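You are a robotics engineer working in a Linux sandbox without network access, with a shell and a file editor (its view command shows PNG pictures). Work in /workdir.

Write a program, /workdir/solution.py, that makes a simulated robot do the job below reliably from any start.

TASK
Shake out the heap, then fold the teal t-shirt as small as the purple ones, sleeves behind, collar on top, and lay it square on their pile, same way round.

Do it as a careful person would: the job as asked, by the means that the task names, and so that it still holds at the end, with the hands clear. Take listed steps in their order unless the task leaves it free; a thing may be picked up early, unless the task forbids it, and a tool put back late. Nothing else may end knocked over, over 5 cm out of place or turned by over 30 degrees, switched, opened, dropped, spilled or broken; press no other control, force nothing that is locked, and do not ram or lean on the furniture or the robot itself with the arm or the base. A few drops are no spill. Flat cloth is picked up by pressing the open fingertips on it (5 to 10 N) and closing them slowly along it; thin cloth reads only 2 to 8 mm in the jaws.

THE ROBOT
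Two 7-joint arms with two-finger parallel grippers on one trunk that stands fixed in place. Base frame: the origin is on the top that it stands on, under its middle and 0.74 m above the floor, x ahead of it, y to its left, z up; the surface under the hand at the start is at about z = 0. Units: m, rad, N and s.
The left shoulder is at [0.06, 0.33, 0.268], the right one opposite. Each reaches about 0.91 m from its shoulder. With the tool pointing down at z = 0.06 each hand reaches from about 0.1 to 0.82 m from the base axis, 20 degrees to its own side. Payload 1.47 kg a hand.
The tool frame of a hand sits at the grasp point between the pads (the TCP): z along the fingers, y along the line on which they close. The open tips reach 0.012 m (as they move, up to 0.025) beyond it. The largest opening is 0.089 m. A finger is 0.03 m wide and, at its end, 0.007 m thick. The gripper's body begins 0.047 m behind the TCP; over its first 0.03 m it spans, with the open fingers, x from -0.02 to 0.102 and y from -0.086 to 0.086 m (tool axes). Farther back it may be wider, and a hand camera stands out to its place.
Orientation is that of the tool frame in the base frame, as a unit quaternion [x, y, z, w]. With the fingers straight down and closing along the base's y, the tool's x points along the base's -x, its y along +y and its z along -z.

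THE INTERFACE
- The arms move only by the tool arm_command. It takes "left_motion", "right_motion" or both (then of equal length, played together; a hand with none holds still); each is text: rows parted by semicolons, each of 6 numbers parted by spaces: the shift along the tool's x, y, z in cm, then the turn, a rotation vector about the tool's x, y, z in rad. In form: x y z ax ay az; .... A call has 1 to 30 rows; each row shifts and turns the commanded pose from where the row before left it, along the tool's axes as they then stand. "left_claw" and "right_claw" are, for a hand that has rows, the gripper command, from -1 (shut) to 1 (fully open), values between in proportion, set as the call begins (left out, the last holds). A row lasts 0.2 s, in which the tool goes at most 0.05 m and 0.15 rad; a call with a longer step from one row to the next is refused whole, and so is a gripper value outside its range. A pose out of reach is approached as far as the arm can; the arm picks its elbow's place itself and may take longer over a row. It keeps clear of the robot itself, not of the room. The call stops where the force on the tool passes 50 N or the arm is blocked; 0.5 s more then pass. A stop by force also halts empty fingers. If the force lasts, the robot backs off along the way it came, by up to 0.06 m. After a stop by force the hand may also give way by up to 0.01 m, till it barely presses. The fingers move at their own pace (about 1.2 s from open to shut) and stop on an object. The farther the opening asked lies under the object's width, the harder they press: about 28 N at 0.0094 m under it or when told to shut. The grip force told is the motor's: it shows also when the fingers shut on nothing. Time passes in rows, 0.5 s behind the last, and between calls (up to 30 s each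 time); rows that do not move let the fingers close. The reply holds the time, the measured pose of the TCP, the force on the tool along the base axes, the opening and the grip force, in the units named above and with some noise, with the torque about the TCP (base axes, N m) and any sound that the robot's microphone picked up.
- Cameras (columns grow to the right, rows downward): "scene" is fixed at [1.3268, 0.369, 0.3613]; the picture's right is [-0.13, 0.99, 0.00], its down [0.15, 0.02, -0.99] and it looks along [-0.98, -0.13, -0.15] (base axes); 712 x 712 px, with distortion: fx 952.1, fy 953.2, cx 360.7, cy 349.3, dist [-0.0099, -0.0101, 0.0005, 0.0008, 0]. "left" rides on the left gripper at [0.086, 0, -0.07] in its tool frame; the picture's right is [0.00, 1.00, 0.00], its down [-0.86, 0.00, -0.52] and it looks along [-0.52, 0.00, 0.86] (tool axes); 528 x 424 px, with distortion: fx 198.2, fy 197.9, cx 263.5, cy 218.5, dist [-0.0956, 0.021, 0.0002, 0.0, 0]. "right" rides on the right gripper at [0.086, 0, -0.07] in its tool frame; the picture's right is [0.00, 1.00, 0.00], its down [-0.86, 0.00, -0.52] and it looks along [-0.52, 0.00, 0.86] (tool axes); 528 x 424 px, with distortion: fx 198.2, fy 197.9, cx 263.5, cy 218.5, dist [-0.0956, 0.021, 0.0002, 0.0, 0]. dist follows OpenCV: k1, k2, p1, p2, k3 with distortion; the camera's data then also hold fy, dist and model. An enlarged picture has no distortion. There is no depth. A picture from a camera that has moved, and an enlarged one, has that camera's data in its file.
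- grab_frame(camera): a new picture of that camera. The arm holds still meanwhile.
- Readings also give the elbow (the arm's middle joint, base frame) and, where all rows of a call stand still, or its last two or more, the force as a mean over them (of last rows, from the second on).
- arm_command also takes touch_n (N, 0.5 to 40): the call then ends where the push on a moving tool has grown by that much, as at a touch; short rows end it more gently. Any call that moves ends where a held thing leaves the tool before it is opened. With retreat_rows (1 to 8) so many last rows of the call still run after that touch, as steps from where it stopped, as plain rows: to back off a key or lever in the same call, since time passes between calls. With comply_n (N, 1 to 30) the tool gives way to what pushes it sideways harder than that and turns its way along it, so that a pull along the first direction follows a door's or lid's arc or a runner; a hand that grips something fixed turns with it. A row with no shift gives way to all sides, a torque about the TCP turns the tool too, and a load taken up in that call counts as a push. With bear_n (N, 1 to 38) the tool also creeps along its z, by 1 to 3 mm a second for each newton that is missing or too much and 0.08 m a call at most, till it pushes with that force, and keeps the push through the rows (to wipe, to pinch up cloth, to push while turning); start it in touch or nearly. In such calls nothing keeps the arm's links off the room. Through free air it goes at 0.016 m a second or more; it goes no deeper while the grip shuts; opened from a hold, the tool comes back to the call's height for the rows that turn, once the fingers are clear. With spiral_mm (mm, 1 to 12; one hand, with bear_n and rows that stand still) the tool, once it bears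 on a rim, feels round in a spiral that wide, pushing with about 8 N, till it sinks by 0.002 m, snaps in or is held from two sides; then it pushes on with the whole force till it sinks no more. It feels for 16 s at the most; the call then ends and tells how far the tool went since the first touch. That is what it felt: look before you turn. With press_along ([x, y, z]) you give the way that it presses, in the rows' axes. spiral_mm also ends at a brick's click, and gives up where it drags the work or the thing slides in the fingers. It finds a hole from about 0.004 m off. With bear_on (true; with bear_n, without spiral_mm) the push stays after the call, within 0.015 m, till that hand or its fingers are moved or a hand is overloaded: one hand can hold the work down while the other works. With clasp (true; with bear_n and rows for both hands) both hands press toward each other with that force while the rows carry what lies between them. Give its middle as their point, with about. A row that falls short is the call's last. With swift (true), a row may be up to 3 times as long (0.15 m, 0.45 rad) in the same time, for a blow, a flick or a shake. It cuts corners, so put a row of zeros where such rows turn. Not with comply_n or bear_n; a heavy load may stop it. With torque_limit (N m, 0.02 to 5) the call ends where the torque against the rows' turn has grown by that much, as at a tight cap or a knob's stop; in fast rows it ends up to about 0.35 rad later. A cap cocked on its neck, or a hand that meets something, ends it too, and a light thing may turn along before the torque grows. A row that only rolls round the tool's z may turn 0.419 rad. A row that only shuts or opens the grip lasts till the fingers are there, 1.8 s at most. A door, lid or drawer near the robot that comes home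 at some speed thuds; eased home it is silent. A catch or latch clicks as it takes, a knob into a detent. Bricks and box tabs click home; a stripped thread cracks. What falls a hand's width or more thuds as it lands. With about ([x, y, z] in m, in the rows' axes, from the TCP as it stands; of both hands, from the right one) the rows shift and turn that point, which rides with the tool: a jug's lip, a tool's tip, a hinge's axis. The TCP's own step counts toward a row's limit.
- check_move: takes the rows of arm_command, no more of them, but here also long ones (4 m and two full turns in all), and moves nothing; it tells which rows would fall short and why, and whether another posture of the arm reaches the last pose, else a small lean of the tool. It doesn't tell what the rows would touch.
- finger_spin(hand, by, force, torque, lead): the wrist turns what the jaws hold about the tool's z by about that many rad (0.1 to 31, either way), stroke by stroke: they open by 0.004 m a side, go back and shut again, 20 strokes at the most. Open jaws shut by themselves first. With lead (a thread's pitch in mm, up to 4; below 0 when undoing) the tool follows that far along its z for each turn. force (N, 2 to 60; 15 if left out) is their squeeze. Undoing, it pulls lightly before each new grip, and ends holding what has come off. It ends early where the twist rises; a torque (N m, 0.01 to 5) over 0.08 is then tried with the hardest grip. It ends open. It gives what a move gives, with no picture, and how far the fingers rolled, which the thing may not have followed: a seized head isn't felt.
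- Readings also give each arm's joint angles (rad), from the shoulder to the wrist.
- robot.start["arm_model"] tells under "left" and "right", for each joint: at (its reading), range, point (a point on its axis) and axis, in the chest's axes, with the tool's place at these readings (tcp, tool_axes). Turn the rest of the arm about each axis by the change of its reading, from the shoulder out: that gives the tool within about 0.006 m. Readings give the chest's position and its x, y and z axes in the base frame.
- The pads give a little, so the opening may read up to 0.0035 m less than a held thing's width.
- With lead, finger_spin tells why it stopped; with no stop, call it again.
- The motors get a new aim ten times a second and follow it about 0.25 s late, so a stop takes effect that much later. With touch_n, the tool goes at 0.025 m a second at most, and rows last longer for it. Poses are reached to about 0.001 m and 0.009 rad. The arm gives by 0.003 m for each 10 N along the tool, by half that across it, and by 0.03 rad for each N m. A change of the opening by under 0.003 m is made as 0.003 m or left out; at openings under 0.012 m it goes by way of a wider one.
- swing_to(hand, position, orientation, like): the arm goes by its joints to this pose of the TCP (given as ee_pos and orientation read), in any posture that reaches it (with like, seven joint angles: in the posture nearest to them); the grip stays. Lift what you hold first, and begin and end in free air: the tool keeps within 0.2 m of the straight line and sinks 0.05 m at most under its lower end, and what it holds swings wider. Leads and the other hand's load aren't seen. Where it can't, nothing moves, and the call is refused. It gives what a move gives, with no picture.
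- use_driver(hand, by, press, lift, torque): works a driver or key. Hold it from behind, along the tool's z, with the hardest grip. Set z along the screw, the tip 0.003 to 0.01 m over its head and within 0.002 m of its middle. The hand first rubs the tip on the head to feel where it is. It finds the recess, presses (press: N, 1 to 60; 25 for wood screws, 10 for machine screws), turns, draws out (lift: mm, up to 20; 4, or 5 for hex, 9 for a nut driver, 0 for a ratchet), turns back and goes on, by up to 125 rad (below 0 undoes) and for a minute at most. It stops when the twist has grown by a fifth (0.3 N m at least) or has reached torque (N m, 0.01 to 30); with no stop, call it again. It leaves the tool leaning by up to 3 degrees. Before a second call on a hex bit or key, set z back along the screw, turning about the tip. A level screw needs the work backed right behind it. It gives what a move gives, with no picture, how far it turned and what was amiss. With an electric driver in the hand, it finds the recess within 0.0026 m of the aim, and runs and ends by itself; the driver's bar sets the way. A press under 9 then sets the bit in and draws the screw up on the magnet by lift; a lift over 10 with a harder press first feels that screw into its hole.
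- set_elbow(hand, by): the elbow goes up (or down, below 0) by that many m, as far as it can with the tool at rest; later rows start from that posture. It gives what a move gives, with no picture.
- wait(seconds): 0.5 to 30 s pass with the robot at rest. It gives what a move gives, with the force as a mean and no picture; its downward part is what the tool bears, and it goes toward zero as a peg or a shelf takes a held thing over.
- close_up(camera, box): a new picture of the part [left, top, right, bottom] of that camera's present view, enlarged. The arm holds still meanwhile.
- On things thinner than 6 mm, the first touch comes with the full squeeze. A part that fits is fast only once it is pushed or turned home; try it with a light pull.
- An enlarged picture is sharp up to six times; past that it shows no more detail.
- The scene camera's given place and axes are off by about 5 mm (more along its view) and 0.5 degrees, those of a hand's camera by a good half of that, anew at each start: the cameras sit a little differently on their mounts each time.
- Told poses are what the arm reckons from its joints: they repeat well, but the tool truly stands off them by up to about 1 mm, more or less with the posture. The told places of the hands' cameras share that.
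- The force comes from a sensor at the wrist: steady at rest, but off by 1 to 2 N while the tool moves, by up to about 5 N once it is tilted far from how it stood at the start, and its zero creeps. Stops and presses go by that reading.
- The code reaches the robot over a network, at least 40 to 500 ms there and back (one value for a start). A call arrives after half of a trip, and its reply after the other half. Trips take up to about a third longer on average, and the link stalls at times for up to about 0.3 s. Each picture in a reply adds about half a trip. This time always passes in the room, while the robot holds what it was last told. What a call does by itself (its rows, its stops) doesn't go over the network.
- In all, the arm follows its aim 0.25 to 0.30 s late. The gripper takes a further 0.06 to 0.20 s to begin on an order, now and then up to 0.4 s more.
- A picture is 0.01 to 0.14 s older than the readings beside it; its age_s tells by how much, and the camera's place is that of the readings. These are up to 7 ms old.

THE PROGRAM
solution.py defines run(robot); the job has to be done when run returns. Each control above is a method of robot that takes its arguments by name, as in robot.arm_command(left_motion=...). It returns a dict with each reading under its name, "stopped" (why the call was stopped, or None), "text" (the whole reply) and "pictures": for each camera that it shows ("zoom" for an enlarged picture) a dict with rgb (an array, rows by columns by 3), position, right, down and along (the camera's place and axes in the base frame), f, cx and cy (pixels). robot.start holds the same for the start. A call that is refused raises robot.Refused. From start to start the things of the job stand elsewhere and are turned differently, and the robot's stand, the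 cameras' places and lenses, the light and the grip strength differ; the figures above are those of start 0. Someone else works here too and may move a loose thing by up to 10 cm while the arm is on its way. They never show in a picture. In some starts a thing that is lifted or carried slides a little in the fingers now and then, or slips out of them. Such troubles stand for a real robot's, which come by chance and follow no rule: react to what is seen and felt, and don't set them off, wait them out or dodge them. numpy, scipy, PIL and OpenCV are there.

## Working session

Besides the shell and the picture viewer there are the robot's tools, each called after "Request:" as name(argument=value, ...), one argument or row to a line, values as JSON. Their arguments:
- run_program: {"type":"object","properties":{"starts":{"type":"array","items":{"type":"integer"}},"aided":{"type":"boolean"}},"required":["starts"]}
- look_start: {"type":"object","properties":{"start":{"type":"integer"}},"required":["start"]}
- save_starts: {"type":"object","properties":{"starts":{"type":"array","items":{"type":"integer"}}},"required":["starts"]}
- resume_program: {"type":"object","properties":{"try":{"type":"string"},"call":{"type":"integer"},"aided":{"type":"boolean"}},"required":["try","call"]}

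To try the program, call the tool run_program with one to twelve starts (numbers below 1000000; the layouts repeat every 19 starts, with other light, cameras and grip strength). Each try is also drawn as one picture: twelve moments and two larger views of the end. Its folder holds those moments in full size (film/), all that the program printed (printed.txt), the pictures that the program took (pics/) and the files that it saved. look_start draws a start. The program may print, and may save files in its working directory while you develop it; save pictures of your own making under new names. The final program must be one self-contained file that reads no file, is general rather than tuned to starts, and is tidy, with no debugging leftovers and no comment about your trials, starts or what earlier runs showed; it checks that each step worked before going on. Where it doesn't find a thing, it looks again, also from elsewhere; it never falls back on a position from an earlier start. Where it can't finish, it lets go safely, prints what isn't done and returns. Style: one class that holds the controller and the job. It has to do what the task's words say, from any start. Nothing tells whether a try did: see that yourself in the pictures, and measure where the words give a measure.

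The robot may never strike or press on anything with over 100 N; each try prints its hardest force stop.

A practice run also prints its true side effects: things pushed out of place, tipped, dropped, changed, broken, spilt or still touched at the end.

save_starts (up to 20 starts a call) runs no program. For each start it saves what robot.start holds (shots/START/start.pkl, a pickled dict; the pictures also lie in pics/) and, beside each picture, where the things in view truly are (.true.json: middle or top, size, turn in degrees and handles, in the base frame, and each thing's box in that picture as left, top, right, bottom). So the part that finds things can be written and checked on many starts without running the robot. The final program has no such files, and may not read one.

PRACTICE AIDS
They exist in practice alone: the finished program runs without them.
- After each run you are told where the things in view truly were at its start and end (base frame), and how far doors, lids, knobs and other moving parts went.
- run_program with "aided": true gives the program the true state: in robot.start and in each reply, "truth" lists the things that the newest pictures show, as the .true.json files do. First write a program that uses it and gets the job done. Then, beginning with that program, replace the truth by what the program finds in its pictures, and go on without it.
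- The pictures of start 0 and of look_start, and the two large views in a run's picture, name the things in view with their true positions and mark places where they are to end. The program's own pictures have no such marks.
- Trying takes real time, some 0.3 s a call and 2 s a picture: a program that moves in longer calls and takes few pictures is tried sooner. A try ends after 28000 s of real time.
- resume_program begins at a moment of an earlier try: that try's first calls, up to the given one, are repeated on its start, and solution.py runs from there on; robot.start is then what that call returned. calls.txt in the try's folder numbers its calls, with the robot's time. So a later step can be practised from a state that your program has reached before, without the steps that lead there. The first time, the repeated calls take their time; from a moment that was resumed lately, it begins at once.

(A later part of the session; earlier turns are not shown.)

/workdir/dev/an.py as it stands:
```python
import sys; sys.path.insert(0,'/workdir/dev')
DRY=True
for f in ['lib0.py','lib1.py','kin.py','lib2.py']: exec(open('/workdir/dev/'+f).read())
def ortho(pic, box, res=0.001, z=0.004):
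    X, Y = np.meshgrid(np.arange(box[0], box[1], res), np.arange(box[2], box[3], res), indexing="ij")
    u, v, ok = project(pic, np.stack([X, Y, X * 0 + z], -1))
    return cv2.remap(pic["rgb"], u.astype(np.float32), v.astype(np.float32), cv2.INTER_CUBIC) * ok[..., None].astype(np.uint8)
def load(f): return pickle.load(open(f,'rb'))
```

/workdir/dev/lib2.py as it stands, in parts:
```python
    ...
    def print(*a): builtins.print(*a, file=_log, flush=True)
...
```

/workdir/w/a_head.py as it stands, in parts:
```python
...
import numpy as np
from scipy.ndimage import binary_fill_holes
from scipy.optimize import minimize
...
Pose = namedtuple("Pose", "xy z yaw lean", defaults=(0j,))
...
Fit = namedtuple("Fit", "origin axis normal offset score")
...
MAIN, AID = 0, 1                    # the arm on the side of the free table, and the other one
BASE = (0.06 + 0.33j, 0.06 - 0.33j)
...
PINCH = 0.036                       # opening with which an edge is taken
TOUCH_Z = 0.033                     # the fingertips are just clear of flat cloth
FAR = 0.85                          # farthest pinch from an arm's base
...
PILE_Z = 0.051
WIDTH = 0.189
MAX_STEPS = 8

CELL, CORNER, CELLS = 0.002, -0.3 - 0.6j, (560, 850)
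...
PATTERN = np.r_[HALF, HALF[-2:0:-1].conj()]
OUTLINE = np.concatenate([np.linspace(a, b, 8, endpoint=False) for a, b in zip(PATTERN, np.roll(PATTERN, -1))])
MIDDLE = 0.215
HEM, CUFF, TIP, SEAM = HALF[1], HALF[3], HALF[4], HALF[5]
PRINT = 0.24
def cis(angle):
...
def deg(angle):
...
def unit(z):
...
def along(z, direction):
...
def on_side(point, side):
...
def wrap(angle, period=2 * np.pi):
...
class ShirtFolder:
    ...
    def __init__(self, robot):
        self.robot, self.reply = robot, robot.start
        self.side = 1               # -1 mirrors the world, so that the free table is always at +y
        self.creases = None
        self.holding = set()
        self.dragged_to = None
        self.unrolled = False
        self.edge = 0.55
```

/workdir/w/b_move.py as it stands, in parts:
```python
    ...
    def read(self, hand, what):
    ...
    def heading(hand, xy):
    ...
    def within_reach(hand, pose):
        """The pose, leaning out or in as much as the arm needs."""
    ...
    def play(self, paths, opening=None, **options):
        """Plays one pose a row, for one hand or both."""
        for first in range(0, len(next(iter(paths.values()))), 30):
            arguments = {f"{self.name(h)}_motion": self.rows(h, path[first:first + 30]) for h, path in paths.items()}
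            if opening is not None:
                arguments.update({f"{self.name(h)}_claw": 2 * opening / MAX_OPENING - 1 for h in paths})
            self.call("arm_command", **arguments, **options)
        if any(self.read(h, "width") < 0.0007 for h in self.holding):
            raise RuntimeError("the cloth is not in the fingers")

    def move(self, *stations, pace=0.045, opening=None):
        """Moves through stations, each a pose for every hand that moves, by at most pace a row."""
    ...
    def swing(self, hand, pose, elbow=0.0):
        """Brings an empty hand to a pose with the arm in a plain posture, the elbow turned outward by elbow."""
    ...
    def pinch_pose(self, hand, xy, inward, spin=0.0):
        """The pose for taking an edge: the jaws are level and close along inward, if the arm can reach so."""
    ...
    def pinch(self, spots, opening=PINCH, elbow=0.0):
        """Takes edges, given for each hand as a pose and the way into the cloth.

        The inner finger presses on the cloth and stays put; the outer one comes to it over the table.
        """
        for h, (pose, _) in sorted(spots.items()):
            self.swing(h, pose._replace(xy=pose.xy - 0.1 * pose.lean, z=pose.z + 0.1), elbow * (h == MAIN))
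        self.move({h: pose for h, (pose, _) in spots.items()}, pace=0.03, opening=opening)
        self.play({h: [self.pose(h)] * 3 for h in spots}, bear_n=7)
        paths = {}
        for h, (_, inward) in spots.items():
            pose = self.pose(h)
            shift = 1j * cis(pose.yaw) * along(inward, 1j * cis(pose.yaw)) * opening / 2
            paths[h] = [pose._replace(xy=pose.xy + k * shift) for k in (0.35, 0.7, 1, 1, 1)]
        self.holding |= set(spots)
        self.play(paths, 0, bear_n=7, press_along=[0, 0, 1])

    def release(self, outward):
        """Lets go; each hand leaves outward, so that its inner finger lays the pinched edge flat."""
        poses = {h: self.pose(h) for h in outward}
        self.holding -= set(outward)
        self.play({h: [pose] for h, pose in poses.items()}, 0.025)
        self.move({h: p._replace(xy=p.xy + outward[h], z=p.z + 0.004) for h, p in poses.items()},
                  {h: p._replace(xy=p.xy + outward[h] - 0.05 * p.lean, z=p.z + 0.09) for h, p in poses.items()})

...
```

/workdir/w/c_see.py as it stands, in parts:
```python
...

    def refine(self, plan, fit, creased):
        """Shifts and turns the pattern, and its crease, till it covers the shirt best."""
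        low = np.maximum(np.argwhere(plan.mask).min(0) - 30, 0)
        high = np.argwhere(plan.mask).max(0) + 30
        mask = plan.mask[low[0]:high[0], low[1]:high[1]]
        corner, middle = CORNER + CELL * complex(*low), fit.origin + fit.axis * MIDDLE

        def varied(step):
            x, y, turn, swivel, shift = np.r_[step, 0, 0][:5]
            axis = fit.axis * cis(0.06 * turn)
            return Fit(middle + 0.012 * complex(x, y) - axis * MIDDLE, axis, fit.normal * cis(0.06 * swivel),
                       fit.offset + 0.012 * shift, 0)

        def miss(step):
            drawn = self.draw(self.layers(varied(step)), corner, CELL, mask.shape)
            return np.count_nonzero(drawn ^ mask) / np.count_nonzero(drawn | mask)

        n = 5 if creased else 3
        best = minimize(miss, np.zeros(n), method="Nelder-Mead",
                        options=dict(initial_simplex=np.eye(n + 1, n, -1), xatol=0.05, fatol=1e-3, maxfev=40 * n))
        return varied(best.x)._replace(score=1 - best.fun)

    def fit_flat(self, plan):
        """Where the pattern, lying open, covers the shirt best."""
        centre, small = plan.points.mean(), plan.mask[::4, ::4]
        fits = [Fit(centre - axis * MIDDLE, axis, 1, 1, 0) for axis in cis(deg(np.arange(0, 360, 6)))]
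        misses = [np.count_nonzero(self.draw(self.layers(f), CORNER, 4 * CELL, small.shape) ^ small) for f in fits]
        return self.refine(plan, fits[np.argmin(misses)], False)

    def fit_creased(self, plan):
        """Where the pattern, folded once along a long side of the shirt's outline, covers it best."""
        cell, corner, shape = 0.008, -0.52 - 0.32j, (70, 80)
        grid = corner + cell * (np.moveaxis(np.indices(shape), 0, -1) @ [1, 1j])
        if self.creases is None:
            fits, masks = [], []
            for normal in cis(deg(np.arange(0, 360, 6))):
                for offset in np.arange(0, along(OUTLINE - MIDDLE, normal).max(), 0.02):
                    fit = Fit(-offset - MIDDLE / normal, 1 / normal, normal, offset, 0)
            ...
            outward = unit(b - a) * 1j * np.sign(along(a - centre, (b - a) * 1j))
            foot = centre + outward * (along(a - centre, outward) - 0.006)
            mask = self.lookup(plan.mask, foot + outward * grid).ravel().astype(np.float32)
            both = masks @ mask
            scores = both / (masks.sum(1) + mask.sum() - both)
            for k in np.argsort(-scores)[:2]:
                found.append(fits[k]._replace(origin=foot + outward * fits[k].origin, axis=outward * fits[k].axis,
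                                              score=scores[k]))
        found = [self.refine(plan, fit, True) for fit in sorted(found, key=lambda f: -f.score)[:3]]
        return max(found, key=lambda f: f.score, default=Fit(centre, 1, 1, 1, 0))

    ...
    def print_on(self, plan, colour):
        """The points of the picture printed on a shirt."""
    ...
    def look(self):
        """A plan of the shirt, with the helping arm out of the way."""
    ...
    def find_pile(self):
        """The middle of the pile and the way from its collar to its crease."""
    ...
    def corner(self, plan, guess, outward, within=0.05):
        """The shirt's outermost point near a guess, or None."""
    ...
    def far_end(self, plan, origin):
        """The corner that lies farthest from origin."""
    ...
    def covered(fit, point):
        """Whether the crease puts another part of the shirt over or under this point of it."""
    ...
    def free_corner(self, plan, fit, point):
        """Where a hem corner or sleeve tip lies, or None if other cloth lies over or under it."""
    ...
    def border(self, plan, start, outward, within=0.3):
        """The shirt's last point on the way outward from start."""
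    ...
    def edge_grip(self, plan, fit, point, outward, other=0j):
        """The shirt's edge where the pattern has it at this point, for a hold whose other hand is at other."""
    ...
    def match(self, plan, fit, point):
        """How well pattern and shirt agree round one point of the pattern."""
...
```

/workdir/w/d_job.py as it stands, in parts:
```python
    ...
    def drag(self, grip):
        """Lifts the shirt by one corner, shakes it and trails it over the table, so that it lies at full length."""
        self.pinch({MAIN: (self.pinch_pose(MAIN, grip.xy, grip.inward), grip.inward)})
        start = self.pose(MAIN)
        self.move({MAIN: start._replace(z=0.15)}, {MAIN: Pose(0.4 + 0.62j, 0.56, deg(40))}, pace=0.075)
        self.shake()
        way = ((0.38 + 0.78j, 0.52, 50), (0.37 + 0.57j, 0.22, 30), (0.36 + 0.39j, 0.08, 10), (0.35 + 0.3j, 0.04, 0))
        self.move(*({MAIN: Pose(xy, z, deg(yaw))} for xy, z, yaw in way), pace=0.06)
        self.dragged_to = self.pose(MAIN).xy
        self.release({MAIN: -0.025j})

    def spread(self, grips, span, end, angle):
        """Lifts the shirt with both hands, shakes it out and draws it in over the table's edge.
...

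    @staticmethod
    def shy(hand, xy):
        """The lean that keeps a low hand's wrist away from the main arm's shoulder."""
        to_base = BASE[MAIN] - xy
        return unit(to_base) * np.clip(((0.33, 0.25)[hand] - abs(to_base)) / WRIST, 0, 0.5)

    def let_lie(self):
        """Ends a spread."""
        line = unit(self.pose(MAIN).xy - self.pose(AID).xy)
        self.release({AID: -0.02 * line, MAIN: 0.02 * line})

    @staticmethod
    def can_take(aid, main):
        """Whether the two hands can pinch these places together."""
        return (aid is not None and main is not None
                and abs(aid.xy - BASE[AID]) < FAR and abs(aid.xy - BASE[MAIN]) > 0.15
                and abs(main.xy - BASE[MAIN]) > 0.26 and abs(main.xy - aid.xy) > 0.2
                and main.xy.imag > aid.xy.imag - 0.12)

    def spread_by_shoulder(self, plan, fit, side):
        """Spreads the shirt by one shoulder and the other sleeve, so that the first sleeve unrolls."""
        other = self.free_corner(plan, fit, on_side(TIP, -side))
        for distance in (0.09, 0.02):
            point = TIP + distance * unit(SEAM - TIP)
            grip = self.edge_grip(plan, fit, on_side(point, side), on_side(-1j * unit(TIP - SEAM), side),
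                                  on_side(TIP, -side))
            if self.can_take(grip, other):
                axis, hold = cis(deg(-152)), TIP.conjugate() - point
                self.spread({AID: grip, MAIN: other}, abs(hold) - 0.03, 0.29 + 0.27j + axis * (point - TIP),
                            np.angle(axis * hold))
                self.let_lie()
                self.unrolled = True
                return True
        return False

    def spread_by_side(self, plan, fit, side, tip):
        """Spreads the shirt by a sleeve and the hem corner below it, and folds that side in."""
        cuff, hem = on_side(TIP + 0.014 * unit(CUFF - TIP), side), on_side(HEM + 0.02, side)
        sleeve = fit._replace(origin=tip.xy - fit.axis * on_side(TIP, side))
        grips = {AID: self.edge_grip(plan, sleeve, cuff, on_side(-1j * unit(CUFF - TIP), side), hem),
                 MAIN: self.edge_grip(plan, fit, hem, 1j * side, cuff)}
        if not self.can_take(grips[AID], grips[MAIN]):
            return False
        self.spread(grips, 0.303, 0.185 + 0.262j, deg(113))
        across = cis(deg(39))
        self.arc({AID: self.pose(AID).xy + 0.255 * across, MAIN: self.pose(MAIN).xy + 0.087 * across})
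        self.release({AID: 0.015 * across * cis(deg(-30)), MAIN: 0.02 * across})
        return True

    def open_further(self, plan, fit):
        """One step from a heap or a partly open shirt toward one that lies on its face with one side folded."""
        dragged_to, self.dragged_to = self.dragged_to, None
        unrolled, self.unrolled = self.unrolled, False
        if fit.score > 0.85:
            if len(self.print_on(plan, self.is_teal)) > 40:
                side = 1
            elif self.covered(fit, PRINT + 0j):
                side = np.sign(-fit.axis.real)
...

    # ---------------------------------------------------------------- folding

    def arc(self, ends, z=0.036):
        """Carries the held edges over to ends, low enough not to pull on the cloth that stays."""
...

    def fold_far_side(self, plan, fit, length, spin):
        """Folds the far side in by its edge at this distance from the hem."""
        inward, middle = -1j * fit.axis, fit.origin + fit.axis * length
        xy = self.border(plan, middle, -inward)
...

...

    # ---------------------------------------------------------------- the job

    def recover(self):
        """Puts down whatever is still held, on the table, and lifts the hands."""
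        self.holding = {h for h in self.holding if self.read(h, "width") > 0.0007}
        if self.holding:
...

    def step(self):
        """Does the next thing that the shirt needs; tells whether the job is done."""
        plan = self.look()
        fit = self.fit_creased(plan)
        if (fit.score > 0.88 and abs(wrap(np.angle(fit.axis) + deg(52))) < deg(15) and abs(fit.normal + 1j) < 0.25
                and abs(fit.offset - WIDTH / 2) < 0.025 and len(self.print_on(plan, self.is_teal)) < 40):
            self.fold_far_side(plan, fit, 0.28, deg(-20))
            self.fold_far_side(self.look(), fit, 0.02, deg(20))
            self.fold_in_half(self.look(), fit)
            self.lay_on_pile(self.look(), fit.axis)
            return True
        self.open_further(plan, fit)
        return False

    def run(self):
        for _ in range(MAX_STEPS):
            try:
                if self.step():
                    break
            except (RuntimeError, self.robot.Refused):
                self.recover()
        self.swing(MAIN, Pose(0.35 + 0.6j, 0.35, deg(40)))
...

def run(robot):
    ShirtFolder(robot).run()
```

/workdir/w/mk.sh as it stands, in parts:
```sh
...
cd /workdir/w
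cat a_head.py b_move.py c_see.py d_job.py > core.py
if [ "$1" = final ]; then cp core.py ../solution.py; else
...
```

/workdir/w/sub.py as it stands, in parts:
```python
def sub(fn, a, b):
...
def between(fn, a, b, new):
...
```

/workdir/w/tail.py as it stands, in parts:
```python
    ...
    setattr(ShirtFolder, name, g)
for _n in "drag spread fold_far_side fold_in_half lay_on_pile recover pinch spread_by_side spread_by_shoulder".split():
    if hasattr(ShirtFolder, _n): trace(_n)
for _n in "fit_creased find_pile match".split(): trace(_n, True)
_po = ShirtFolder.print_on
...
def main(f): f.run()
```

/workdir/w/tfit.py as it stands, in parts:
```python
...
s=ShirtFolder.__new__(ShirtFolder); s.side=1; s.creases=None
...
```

View /workdir/tmp/a.jpg

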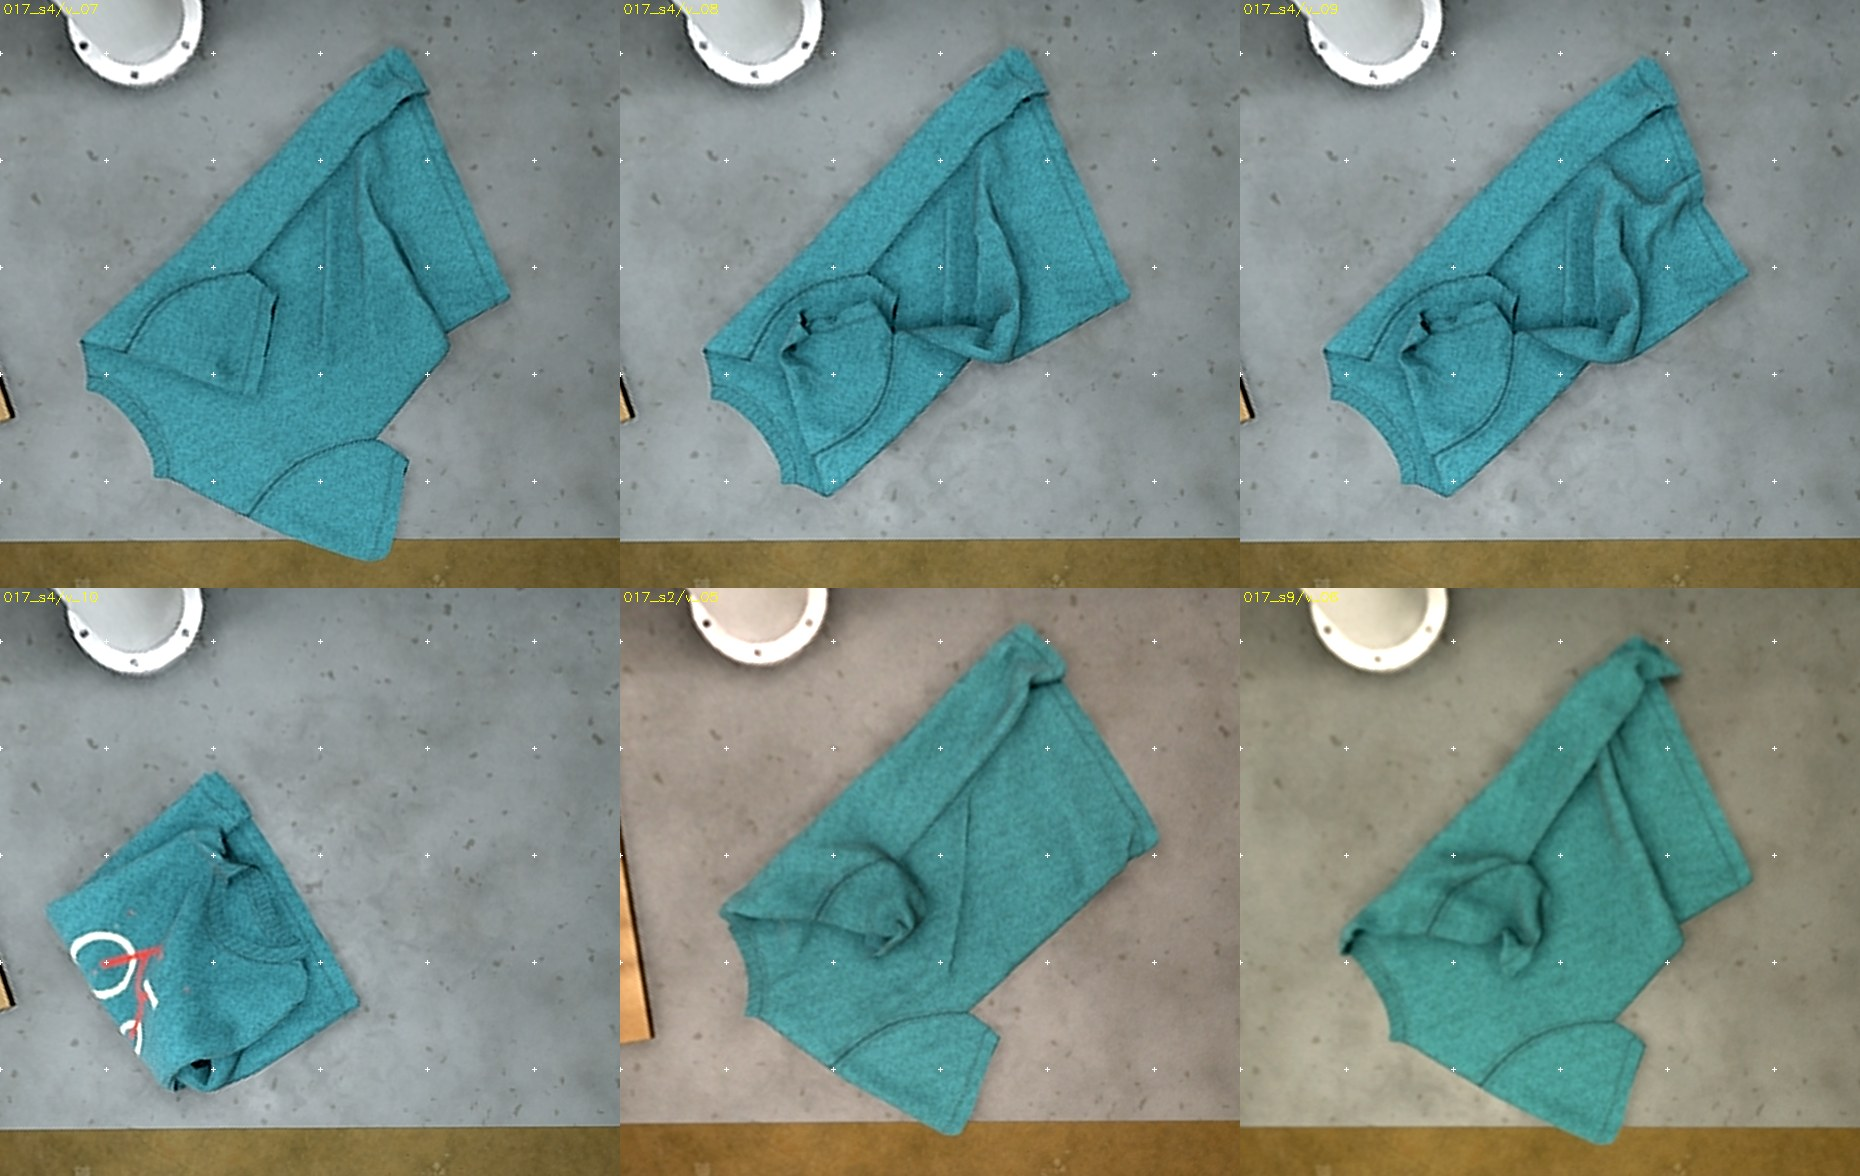

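```bash
cd /workdir; for k in 1 6; do grep -B9 -m1 'not in the fingers' runs/017_start$k/log.txt | cut -c1-200 | sed 's/ e=.*//'; done; python3 dev/om.py runs/017_start1/v_02.pkl runs/017_start6/v_0{5,6,7}.pkl runs/017_start{2,3,8}/v_03.pkl runs/017_start9/v_04.pkl runs/017_start{0,10}/v_03.pkl runs/017_start1/v_07.pkl runs/017_start5/v_08.pkl runs/017_start11/v_05.pkl runs/017_start4/v_03.pkl runs/017_start5/v_06.pkl -c 5 -w 380 -b 0 0.62 0.15 0.85; which gcc g++ cc clang; nproc
```

```text
> pinch [{1:[(0.353,0.289,0.033 y-3 l11@-3) (0.045,0.999)] 0:[(0.386,0.753,0.033 y-13 l0@0) (-0.225,-0.974)]}] 
  #16 t=32.2/143 swi l p=[0.386 0.753 0.133] F=[ 0.  -0.1 -0.3] w=0.0888
  #17 t=34.5/145 swi r p=[0.334 0.291 0.133] F=[ 0.1 -0.3 -0.7] w=0.0888
  #18 t=36.1/150 arm l p=[0.386 0.753 0.034] F=[ 0.1 -0.4  0.3] w=0.0364
  #18 t=36.1/150 arm r p=[0.354 0.288 0.033] F=[-0.4 -0.2 -0.6] w=0.0364
  #19 t=37.3/158 arm l p=[0.387 0.753 0.028] F=[-0.8 -1.2  5.7] w=0.0367
  #19 t=37.3/158 arm r p=[0.356 0.291 0.029] F=[-1.1 -0.8  5. ] w=0.0367
  #20 t=38.9/173 arm l p=[0.383 0.737 0.028] F=[0.4 0.4 5.3] w=0.0000
  #20 t=38.9/173 arm r p=[0.357 0.308 0.03 ] F=[-0.6 -2.2  6.6] w=0.0028
! pinch failed: the cloth is not in the fingers
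> pinch [{1:[(0.259,0.243,0.033 y54 l0@0) (-0.813,0.582)] 0:[(0.476,0.427,0.033 y24 l0@0) (-0.412,0.911)]}] 
  #73 t=153.2/717 swi l p=[0.476 0.428 0.133] F=[-0.3  0.5  0.4] w=0.0889
  #74 t=154.9/718 swi r p=[0.258 0.243 0.132] F=[0.  0.3 0. ] w=0.0245
  #75 t=156.5/721 arm l p=[0.477 0.427 0.033] F=[-0.3  0.2  0.3] w=0.0360
  #75 t=156.5/721 arm r p=[0.259 0.243 0.034] F=[-1.3  0.   1.6] w=0.0357
  #76 t=157.7/729 arm l p=[0.478 0.427 0.027] F=[-1.1  0.   4.7] w=0.0360
  #76 t=157.7/729 arm r p=[0.26  0.243 0.033] F=[-1.8 -3.9  8.5] w=0.0360
  #77 t=159.3/740 arm l p=[0.471 0.443 0.027] F=[ 0.3 -1.   7. ] w=0.0021
  #77 t=159.3/740 arm r p=[0.249 0.252 0.033] F=[ 3.6 -5.1  8.3] w=0.0000
! pinch failed: the cloth is not in the fingers
2which: no gcc in (/usr/local/sbin:/usr/local/bin:/usr/sbin:/usr/bin:/sbin:/bin)
which: no g++ in (/usr/local/sbin:/usr/local/bin:/usr/sbin:/usr/bin:/sbin:/bin)
which: no cc in (/usr/local/sbin:/usr/local/bin:/usr/sbin:/usr/bin:/sbin:/bin)
which: no clang in (/usr/local/sbin:/usr/local/bin:/usr/sbin:/usr/bin:/sbin:/bin)
```

View /workdir/tmp/a.jpg

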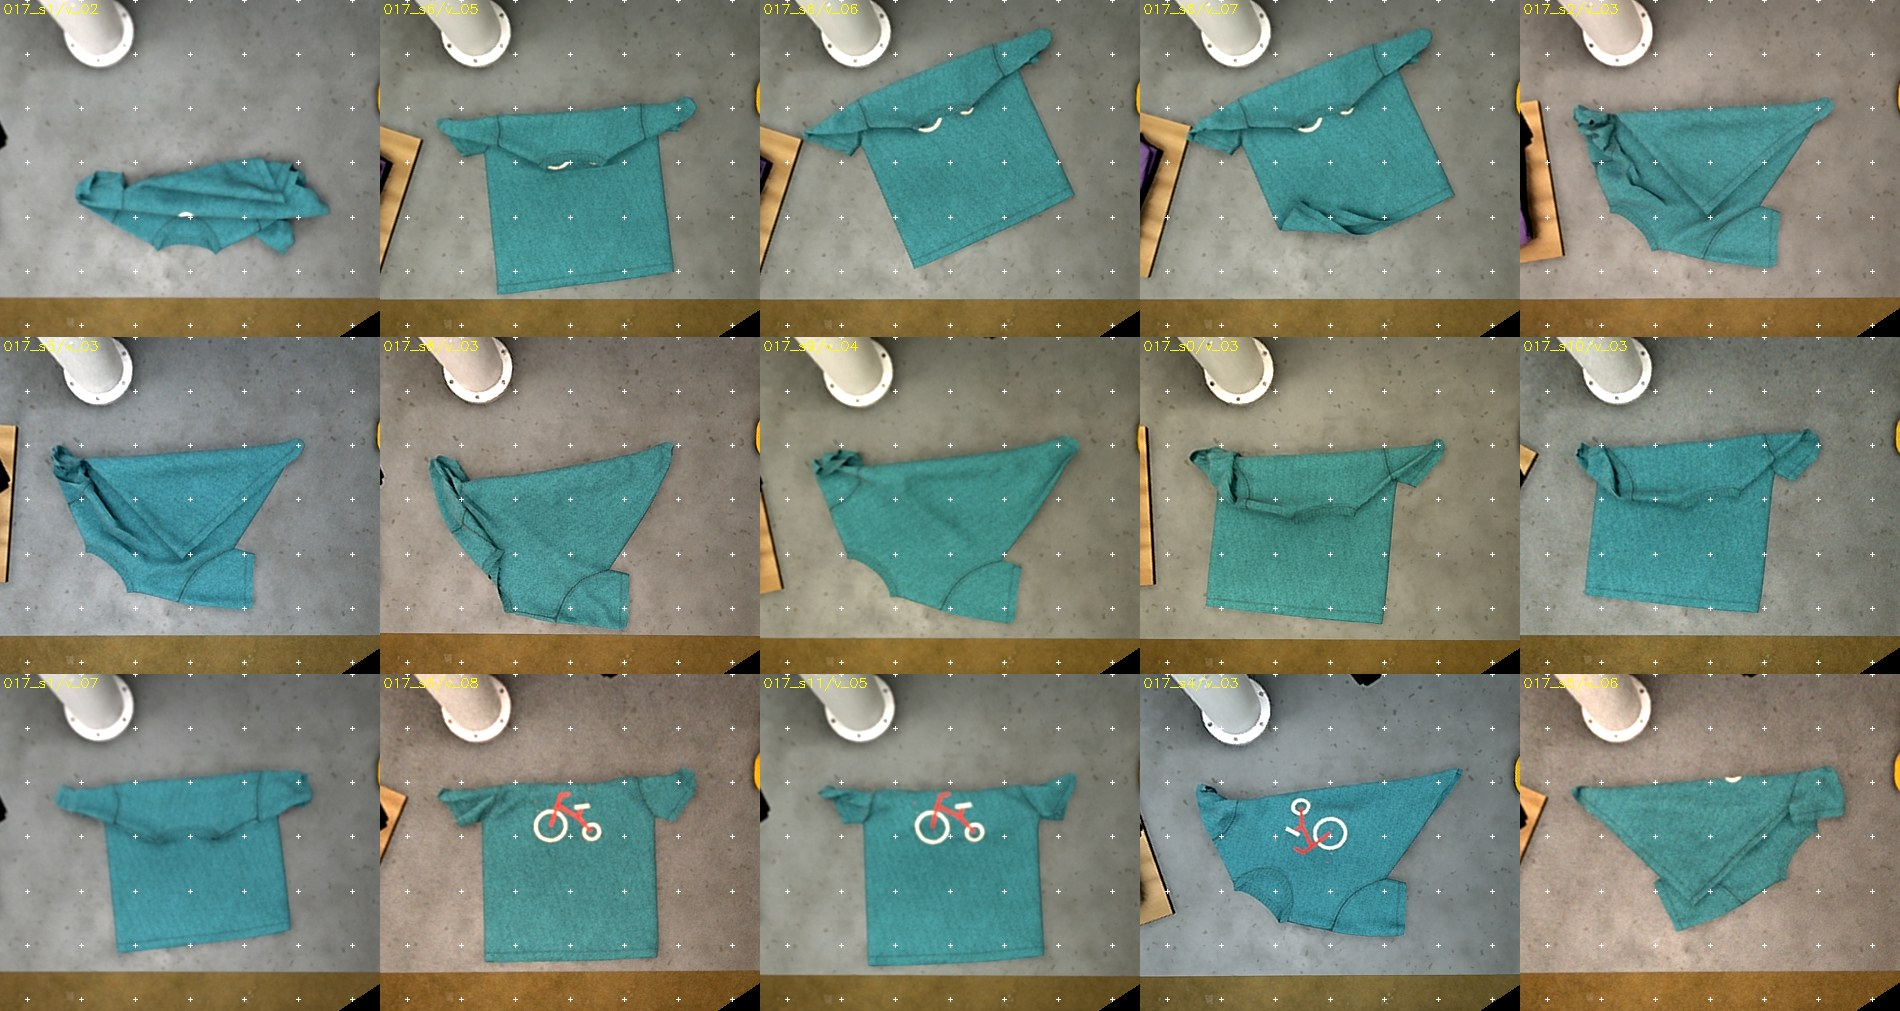

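```bash
cd /workdir; python3 - <<'E'
import json,glob,numpy as np
for k in range(19):
    f=[f for f in glob.glob('shots/%d/pics/*scene.true.json'%k)][0]
    t=json.load(open(f)); t=t['things'] if isinstance(t,dict) and 'things' in t else t
    if k==0: print([ (o['name'],{a:b for a,b in o.items() if a not in('name','box')}) for o in t if 'teal' not in o['name']])
    b=[o for o in t if 'board' in o['name']][0]
    c=b.get('centre') or b.get('middle') or b.get('top'); a=np.radians(b.get('turn',b.get('yaw',0))); s=b['size']
    z=complex(*c[:2])+np.exp(1j*a)*np.array([s[0]+1j*s[1],s[0]-1j*s[1],-s[0]+1j*s[1],-s[0]-1j*s[1]])/2
    z=z[np.argsort(-z.imag)]
    d=[o for o in t if 'duster' in o['name']]
    print(k,np.round(c,3),round(np.degrees(a)),np.round(z[:2],3), d and np.round((d[0].get('centre') or d[0].get('middle'))[:2],2))
E
cat dev/om.py | head -40; cat w/x1.py w/tfit.py
```

```text
[('folded purple t-shirt', {'centre': [0.32, 0.047, 0.04], 'size': [0.189, 0.229, 0.021], 'yaw': 95.0, 'tilt': 0, 'foot_top_z': [0.03, 0.051]}), ('folded purple t-shirt', {'centre': [0.308, 0.04, 0.019], 'size': [0.189, 0.229, 0.021], 'yaw': 92.0, 'tilt': 0, 'foot_top_z': [0.007, 0.031]}), ('t-shirt board', {'centre': [0.315, 0.042, 0.005], 'size': [0.25, 0.29, 0.009], 'yaw': 93.0, 'tilt': 0, 'foot_top_z': [0.0, 0.009]})]
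0 [0.315 0.042 0.005] 93 [0.453+0.174j 0.164+0.159j] []
1 [ 0.311 -0.007  0.005] 98 [0.437+0.137j 0.15 +0.097j] []
2 [0.349 0.081 0.005] 99 [0.473+0.227j 0.186+0.182j] []
3 [0.299 0.042 0.005] 86 [0.163+0.177j 0.452+0.157j] []
4 [0.339 0.046 0.005] 109 [0.435+0.211j 0.161+0.117j] []
5 [0.308 0.026 0.005] 67 [0.223+0.198j 0.49 +0.084j] []
6 [0.357 0.065 0.005] 72 [0.258+0.229j 0.534+0.139j] []
7 [ 0.265 -0.042  0.005] 126 [0.309+0.144j 0.074-0.026j] []
8 [0.336 0.005 0.005] 95 [0.47 +0.142j 0.181+0.117j] []
9 [0.347 0.035 0.005] 102 [0.463+0.187j 0.179+0.127j] []
10 [0.284 0.002 0.005] 62 [0.215+0.18j  0.471+0.044j] []
11 [0.324 0.001 0.005] 95 [0.458+0.138j 0.169+0.113j] []
12 [0.359 0.031 0.005] 80 [0.238+0.179j 0.524+0.129j] []
13 [0.344 0.088 0.005] 109 [0.44 +0.253j 0.166+0.159j] []
14 [0.327 0.029 0.005] 109 [0.423+0.194j 0.149+0.1j  ] []
15 [0.377 0.    0.005] 82 [0.251+0.144j 0.538+0.104j] []
16 [ 0.298 -0.046  0.005] 79 [0.18 +0.104j 0.464+0.049j] []
17 [0.214 0.082 0.005] -88 [0.355+0.212j 0.065+0.202j] [ 0.37 -0.72]
18 [ 0.343 -0.025  0.005] 117 [0.415+0.152j 0.157+0.021j] []
exec(open('/workdir/dev/an.py').read())
import argparse
from mont import mont
a=argparse.ArgumentParser(); a.add_argument('f',nargs='+'); a.add_argument('-c',type=int,default=3); a.add_argument('-w',type=int,default=560); a.add_argument('-b',type=float,nargs=4,default=[0.0,0.6,0.2,0.8]); a.add_argument('-z',type=float,default=0.006)
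a=a.parse_args(); ims=[]
for f in a.f:
    d=load(f); res=(a.b[3]-a.b[2])/a.w; im=ortho(d['pic'],a.b,res,a.z); m=teal(im)>0
    g=np.median(im[m][:,1]) if m.any() else 100
    o=np.clip((im[:,:,::-1].astype(float)*130/g-110)*1.5+110,0,255).astype(np.uint8).copy()
    for x in np.arange(np.ceil(a.b[0]*10)/10,a.b[1],0.1):
        for y in np.arange(np.ceil(a.b[2]*10)/10,a.b[3],0.1): cv2.drawMarker(o,(int((y-a.b[2])/res),int((x-a.b[0])/res)),(255,255,255),cv2.MARKER_CROSS,5)
    cv2.putText(o,f.replace('runs/','').replace('start','s').replace('.pkl',''),(3,13),0,0.45,(0,255,255),1); ims.append(o)
mont(ims,'/workdir/tmp/a.jpg',a.c,ims[0].shape[1],ims[0].shape[0])
def main(f):
    fit = Fit(0.177+0.665j,cis(deg(-57)),-1j,0.09,1)
    f.fold_in_half(f.look(), fit)
    f.lay_on_pile(f.look(), fit.axis)
import sys, pickle, time; sys.path.insert(0,'/workdir/dev')
exec(open('/workdir/w/core.py').read())
from mont import mont
s=ShirtFolder.__new__(ShirtFolder); s.side=1; s.creases=None
ims=[]
for f in sys.argv[1:]:
    d=pickle.load(open(f,'rb')); t=time.process_time(); p=s.plan(d['pic'],s.is_teal,0.006); t1=time.process_time()
    a=s.fit_flat(p); t2=time.process_time(); c=s.fit_creased(p); t3=time.process_time(); pr=s.print_on(p,s.is_teal)
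    print(f,'area %.4f flat %.3f th %.0f creased %.3f off %.3f n %.0f print %.5f  t %.2f %.2f %.2f'%(len(p.points)*CELL**2,a.score,np.degrees(np.angle(a.axis)),c.score,c.offset,np.degrees(np.angle(c.normal)),len(pr)*CELL**2,t1-t,t2-t1,t3-t2))
    im=p.rgb[:,:,::-1].copy()
    for fit,col in ((a,(0,255,255)),(c,(0,0,255))):
        for L in s.layers(fit):
            z=(L-CORNER)/CELL*16; cv2.polylines(im,[np.rint(np.c_[z.imag,z.real]).astype(np.int32)],True,col,1,cv2.LINE_AA,shift=4)
    im=im[140:470,370:750].copy(); cv2.putText(im,'%s %.2f %.2f'%(f[5:].replace('start','s')[:-4],a.score,c.score),(3,13),0,0.45,(255,255,255),1); ims.append(im)
mont(ims,'/workdir/tmp/a.jpg',4,380,330)
```

```bash
cd /workdir/w; cat > ed1.py <<'E'
from sub import *
sub('a_head.py','''OUTLINE = np.concatenate([np.linspace(a, b, 8, endpoint=False) for a, b in zip(PATTERN, np.roll(PATTERN, -1))])''',
'''OUTLINE = np.concatenate([np.linspace(a, b, int(abs(b - a) / 0.015) + 1, endpoint=False)
                          for a, b in zip(PATTERN, np.roll(PATTERN, -1))])''')
sub('a_head.py','from scipy.ndimage import binary_fill_holes','from scipy.ndimage import binary_fill_holes, map_coordinates')
sub('a_head.py','WIDTH = 0.189','WIDTH = 0.186')
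sub('a_head.py','MAX_STEPS = 8','MAX_STEPS = 9')
sub('a_head.py','        self.dragged_to = None\n','        self.drags, self.dragged_to = 0, None\n')
between('b_move.py','        self.move({h: pose for h, (pose, _) in spots.items()}, pace=0.03','    def release(','''        poses = {h: pose for h, (pose, _) in spots.items()}
        for _ in range(3):
            self.move(poses, pace=0.03, opening=opening)
            self.play({h: [self.pose(h)] * 3 for h in poses}, bear_n=7)
            paths = {}
            for h in poses:
                pose = self.pose(h)
                shift = 1j * cis(pose.yaw) * along(spots[h][1], 1j * cis(pose.yaw)) * opening / 2
                paths[h] = [pose._replace(xy=pose.xy + k * shift) for k in (0.35, 0.7, 1, 1, 1)]
            self.play(paths, 0, bear_n=7, press_along=[0, 0, 1])
            self.holding |= {h for h in poses if self.read(h, "width") > EMPTY}
            poses = {h: p._replace(xy=p.xy + 0.008 * spots[h][1]) for h, p in poses.items() if h not in self.holding}
            if not poses:
                return
            self.move({h: self.pose(h)._replace(z=p.z + 0.04) for h, p in poses.items()})
            self.move({h: p._replace(z=p.z + 0.04) for h, p in poses.items()}, pace=0.005, opening=opening)
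        if self.holding:
            self.release({h: -0.02 * spots[h][1] for h in self.holding})
        raise RuntimeError("the fingers did not catch the cloth")

''')
sub('b_move.py','"width") < 0.0007','"width") < EMPTY')
sub('b_move.py','the cloth is not in the fingers','the cloth slipped out of the fingers')
sub('d_job.py','"width") > 0.0007','"width") > EMPTY')
sub('a_head.py','TOUCH_Z =','EMPTY = 0.0007                      # shut fingers that read less hold nothing\nTOUCH_Z =')
between('c_see.py','    def fit_flat(','    def fit_creased(','''    @staticmethod
    def fit_outline(plan, fit, outline):
        """Shifts and turns the pattern till most of these points of it lie on the shirt's edge."""
        mask = plan.mask.astype(np.uint8)
        distance = CELL * sum(cv2.distanceTransform(m, cv2.DIST_L2, 5) for m in (mask, 1 - mask)) - CELL / 2
        centre = outline.mean()

        def varied(step):
            axis = fit.axis * cis(0.05 * step[2])
            return fit._replace(origin=fit.origin + (fit.axis - axis) * centre + 0.01 * complex(*step[:2]), axis=axis)

        def misses(step):
            cells = (varied(step).origin + varied(step).axis * outline - CORNER) / CELL
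            return map_coordinates(distance, [cells.real, cells.imag], order=1, mode="nearest")

        best = np.zeros(3)
        for scale in (0.03, 0.012, 0.005):
            best = minimize(lambda step: np.log1p((misses(step) / scale) ** 2).sum(), best, method="Nelder-Mead",
                            options=dict(initial_simplex=best + np.eye(4, 3, -1), xatol=0.02, fatol=0.01)).x
        return varied(best)._replace(score=np.mean(misses(best) < 0.012))

''')
sub('c_see.py','''    def refine(self, plan, fit, creased):''','''    def refine(self, plan, fit):''')
sub('c_see.py','np.r_[step, 0, 0][:5]','step')
sub('c_see.py','''        n = 5 if creased else 3
        best = minimize(miss, np.zeros(n), method="Nelder-Mead",
                        options=dict(initial_simplex=np.eye(n + 1, n, -1), xatol=0.05, fatol=1e-3, maxfev=40 * n))''','''        best = minimize(miss, np.zeros(5), method="Nelder-Mead",
                        options=dict(initial_simplex=np.eye(6, 5, -1), xatol=0.05, fatol=1e-3, maxfev=200))''')
sub('c_see.py','self.refine(plan, fit, True)','self.refine(plan, fit)')
sub('d_job.py','''        self.dragged_to = self.pose(MAIN).xy
''','''        self.drags, self.dragged_to = self.drags + 1, self.pose(MAIN).xy
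''')
sub('d_job.py','''    @staticmethod
    def can_take(aid, main):''','''    def can_take(self, aid, main):''')
sub('d_job.py','''abs(aid.xy - BASE[MAIN]) > 0.15
''','''abs(aid.xy - BASE[MAIN]) > 0.2
                and max(aid.xy.real, main.xy.real) < self.edge - 0.012
''')
sub('d_job.py','0.29 + 0.27j + axis','0.3 + 0.31j + axis')
between('d_job.py','        self.spread(grips, 0.303','    def open_further(','''        self.spread(grips, 0.303, 0.175 + 0.258j, deg(117))
        across = cis(deg(42))
        self.arc({AID: self.pose(AID).xy + 0.245 * across, MAIN: self.pose(MAIN).xy + 0.09 * across})
        self.release({AID: 0.02 * across * cis(deg(-30)), MAIN: 0.025 * across})
        return True

''')
between('d_job.py','    def open_further(','    # ---------------------------------------------------------------- folding','''    def open_further(self):
        """One step from a heap toward a shirt that lies on its face with one side folded; tells if it is there."""
        plan = self.look()
        fit = self.fit_creased(plan)
        dragged_to, self.dragged_to = self.dragged_to, None
        unrolled, self.unrolled = self.unrolled, False
        if fit.score > 0.85:
            if len(self.print_on(plan, self.is_teal)) > 40:
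                side = 1
            elif self.covered(fit, PRINT + 0j):
                side = np.sign(-fit.axis.real)
            else:
                side = -1
            tip, hem = (self.free_corner(plan, fit, on_side(point, side)) for point in (TIP, HEM))
            unrolled = self.match(plan, fit, on_side(TIP, side)) > 0.8 or unrolled
            if tip and hem and unrolled and self.spread_by_side(plan, fit, side, tip):
                return True
            if self.spread_by_shoulder(plan, fit, side):
                return False
            for grip in (tip, hem):
                if grip and abs(grip.xy - BASE[MAIN]) > 0.26:
                    return self.drag(grip)
        if dragged_to is None:
            clear = plan._replace(points=plan.points[abs(plan.points - BASE[MAIN]) > 0.24])
            return self.drag(self.far_end(clear, plan.points.mean()))
        far = self.far_end(plan, dragged_to)
        near = self.far_end(plan, far.xy)
        length = abs(far.xy - near.xy)
        if self.drags > 1 and length > 0.42 and self.can_take(near, far):
            self.spread({AID: near, MAIN: far}, min(length - 0.01, 0.48), 0.3 + 0.29j, deg(108))
            return self.let_lie()
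        return self.drag(far)

''')
between('d_job.py','    def fold_far_side(','    # ---------------------------------------------------------------- the job','''    def smooth(self):
        """Draws the free hem corner out to where it belongs; returns how the shirt then lies."""
        for _ in range(4):
            plan = self.look()
            axis = cis(deg(-49))
            fit = Fit(plan.points.mean() - axis * (MIDDLE + 0.04j), axis, 1, 1, 0)
            fit = self.fit_outline(plan, fit, OUTLINE[(OUTLINE.imag > -0.06) & (OUTLINE.real > 0.15)])
            if fit.score < 0.75 or len(self.print_on(plan, self.is_teal)) > 150:
                break
            place, outward = fit.origin + fit.axis * HEM, fit.axis * cis(deg(135))
            grip = self.corner(plan, place, outward, 0.15)
            if abs(grip.xy - place) < 0.02:
                return plan, self.fit_outline(plan, fit, OUTLINE[OUTLINE.imag > -0.06])
            self.pinch({MAIN: (self.pinch_pose(MAIN, grip.xy, grip.inward), grip.inward)})
            start = self.pose(MAIN)
            end = start._replace(xy=place - 0.01 * outward, z=0.036, yaw=start.yaw + np.angle(-outward / grip.inward))
            self.move({MAIN: start._replace(z=0.06)}, {MAIN: end._replace(z=0.06)}, {MAIN: end}, pace=0.03)
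            self.release({MAIN: 0.02 * outward})
        raise RuntimeError("the shirt does not lie flat")

    def fold_far_side(self, plan, fit):
        """Folds the far side in, first the sleeve and then the hem; returns how the strip lies."""
        near = [along(self.border(plan, fit.origin + fit.axis * x, -1j * fit.axis) - fit.origin, 1j * fit.axis)
                for x in (0.04, 0.37)]
        if max(abs(y + WIDTH / 2) for y in near) > 0.03:
            raise RuntimeError("the first side is folded crooked")
        cuff = TIP + 0.02 * unit(CUFF - TIP)
        for point, outward, side in ((cuff, -1j * unit(CUFF - TIP) * -1, near[1]), (HEM + 0.02, 1j, near[0])):
            grip = self.edge_grip(plan, fit, point, outward)
            self.pinch({MAIN: (self.pinch_pose(MAIN, grip.xy, grip.inward, deg(-20)), grip.inward)})
            held = (self.pose(MAIN).xy - fit.origin) / fit.axis
            if point.real < MIDDLE:
                held = point - 0.5j * PINCH
            crease = (side + 3 * WIDTH / 2) / 2 if FLAG("centre") else side + WIDTH
            self.arc({MAIN: fit.origin + fit.axis * complex(held.real, 2 * crease + 0.004 - held.imag)})
            self.release({MAIN: 0.025 * fit.axis * (grip.inward / fit.axis)})
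            plan = self.look()
        fit = fit._replace(origin=fit.origin + 1j * fit.axis * (np.mean(near) + WIDTH / 2))
        fit = self.fit_outline(plan, fit, OUTLINE.real + 1j * np.clip(OUTLINE.imag, -WIDTH / 2, WIDTH / 2))
        if fit.score < 0.7:
            raise RuntimeError("the sides are not folded in")
        return plan, fit

    def take_end(self, plan, middle, outward, axis, half, opening, deeper=0.0):
        """Pinches one end of the folded shirt with both hands side by side; returns a maker of their poses."""
        spots = {}
        for h, side in ((AID, -1), (MAIN, 1)):
            xy = self.border(plan, middle + 1j * side * half * axis, outward) - deeper * outward
            yaw = self.heading(h, xy) + wrap(np.angle(1j * axis) - self.heading(h, xy))
            lean = -side * deg((8, 12)[h]) * 1j * axis
            radial = self.within_reach(h, Pose(xy, TOUCH_Z, yaw, lean)).lean - lean
            spots[h] = Pose(xy, TOUCH_Z, yaw, lean + 1.3 * abs(radial) * 1j * axis), -outward
        self.pinch(spots, opening, 1.0)
        start = {h: self.pose(h) for h in spots}

        def both(xy, z, direction=axis, lean=0.0):
            return {h: Pose(xy + 1j * side * half * direction, z, start[h].yaw + np.angle(direction / axis),
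                            direction * (lean - side * deg((8, 12)[h]) * 1j)) for h, side in ((AID, -1), (MAIN, 1))}

        return (start[MAIN].xy + start[AID].xy) / 2, both

    def fold_in_half(self, plan, fit):
        """Takes both shoulders, draws the strip into reach and lays the collar on the hem."""
        here, both = self.take_end(plan, fit.origin + fit.axis * 0.3, fit.axis, fit.axis, 0.08, 0.044, 0.004)
        length = along(here - fit.origin, fit.axis)
        pull = (self.edge - 0.015 - (fit.origin + fit.axis * (MIDDLE + 0.5j * WIDTH)).real) / fit.axis.real
        hem, end = here + (pull - length) * fit.axis, 0.435 - length
        self.move(both(here + 0.02 * fit.axis, 0.07), both(here + (pull - 0.02) * fit.axis, 0.11))
        way = (((0.3, 0.11), (0.2, 0.1), (0.12, 0.085), (end + 0.015, 0.065), (end, 0.045)) if FLAG("low") else
               ((0.29, 0.18), (0.19, 0.19), (0.11, 0.15), (end + 0.02, 0.09), (end, 0.045)))
        self.move(*(both(hem + forward * fit.axis, z) for forward, z in way))
        self.release({h: -0.03 * fit.axis for h in (AID, MAIN)})

    def lay_on_pile(self, toward_crease):
        """Takes the folded shirt by one end and draws it onto the pile."""
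        pile, way = self.find_pile()
        plan = self.look()
        middle, size, angle = cv2.minAreaRect(np.c_[plan.points.real, plan.points.imag].astype(np.float32))
        axis = toward_crease * cis(wrap(deg(angle) - np.angle(toward_crease), np.pi / 2))
        if FLAG("crease"):
            here, both = self.take_end(plan, complex(*middle), axis, axis, 0.07, 0.045, 0.004)
            self.move(both(here - 0.02 * axis, 0.1), both(here - 0.08 * axis, 0.22),
                      both(here - 0.1 * axis, 0.33), both(pile + 0.02 * way, 0.33, way))
            self.move(both(pile - 0.11 * way, 0.32, way), both(pile - 0.11 * way, 0.26, way))
            self.move(*(both(pile + forward * way, PILE_Z + z, way, lean) for forward, z, lean in
                        ((-0.05, 0.17, 0), (0.01, 0.115, -0.15), (0.06, 0.07, -0.3), (0.09, 0.04, -0.4))))
            self.release({h: 0.025 * way for h in (AID, MAIN)})
        else:
            here, both = self.take_end(plan, complex(*middle), -axis, axis, 0.07, 0.056, 0.004)
            self.move(both(here + 0.02 * axis, 0.1), both(here + 0.08 * axis, 0.2),
                      both(here + 0.14 * axis, 0.32), both(pile + 0.15 * way, 0.32, way))
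            self.move(*(both(pile + forward * way, PILE_Z + z, way, lean) for forward, z, lean in
                        ((0.13, 0.21, 0), (0.06, 0.17, 0), (0, 0.12, 0), (-0.05, 0.075, 0), (-0.08, 0.04, 0))))
            self.release({h: -0.035 * way for h in (AID, MAIN)})

''')
between('d_job.py','    def step(self):','def run(robot):','''    def step(self):
        """Does the next thing that the shirt needs; tells whether the job is done."""
        if not self.open_further():
            return False
        plan, fit = self.fold_far_side(*self.smooth())
        self.fold_in_half(plan, fit)
        self.lay_on_pile(fit.axis)
        return True

    def run(self):
        for _ in range(MAX_STEPS):
            try:
                if self.step():
                    break
            except (RuntimeError, self.robot.Refused):
                self.recover()
        self.swing(MAIN, Pose(0.35 + 0.6j, 0.35, deg(40)))
        self.find_pile()


''')
sub('d_job.py','-1j * unit(CUFF - TIP) * -1','-1j * unit(CUFF - TIP)')
sub('d_job.py','0.025 * fit.axis * (grip.inward / fit.axis)','0.025 * fit.axis * (grip.inward / fit.axis)')
sub('tail.py','"drag spread fold_far_side','"smooth drag spread fold_far_side')
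sub('tail.py','"fit_creased find_pile match"','"fit_creased fit_outline find_pile match"')
open('tail.py','a').write('''
FLAGS = set()
def FLAG(n): return n in FLAGS
''')
E
python3 ed1.py; cat sub.py; python3 - <<'E'
import numpy as np
T=0.31+0.246j;C=0.222+0.195j
u=(C-T)/abs(C-T); print(-1j*u)
E
```

```text
def sub(fn, a, b):
    fn='/workdir/w/'+fn; s=open(fn).read(); assert s.count(a)==1, (fn, s.count(a), a); open(fn,'w').write(s.replace(a,b))
def between(fn, a, b, new):
    fn='/workdir/w/'+fn; s=open(fn).read(); i=s.index(a); j=s.index(b,i+1) if b else len(s); open(fn,'w').write(s[:i]+new+s[j:])
(-0.5014237824134795+0.8652018206350236j)
```

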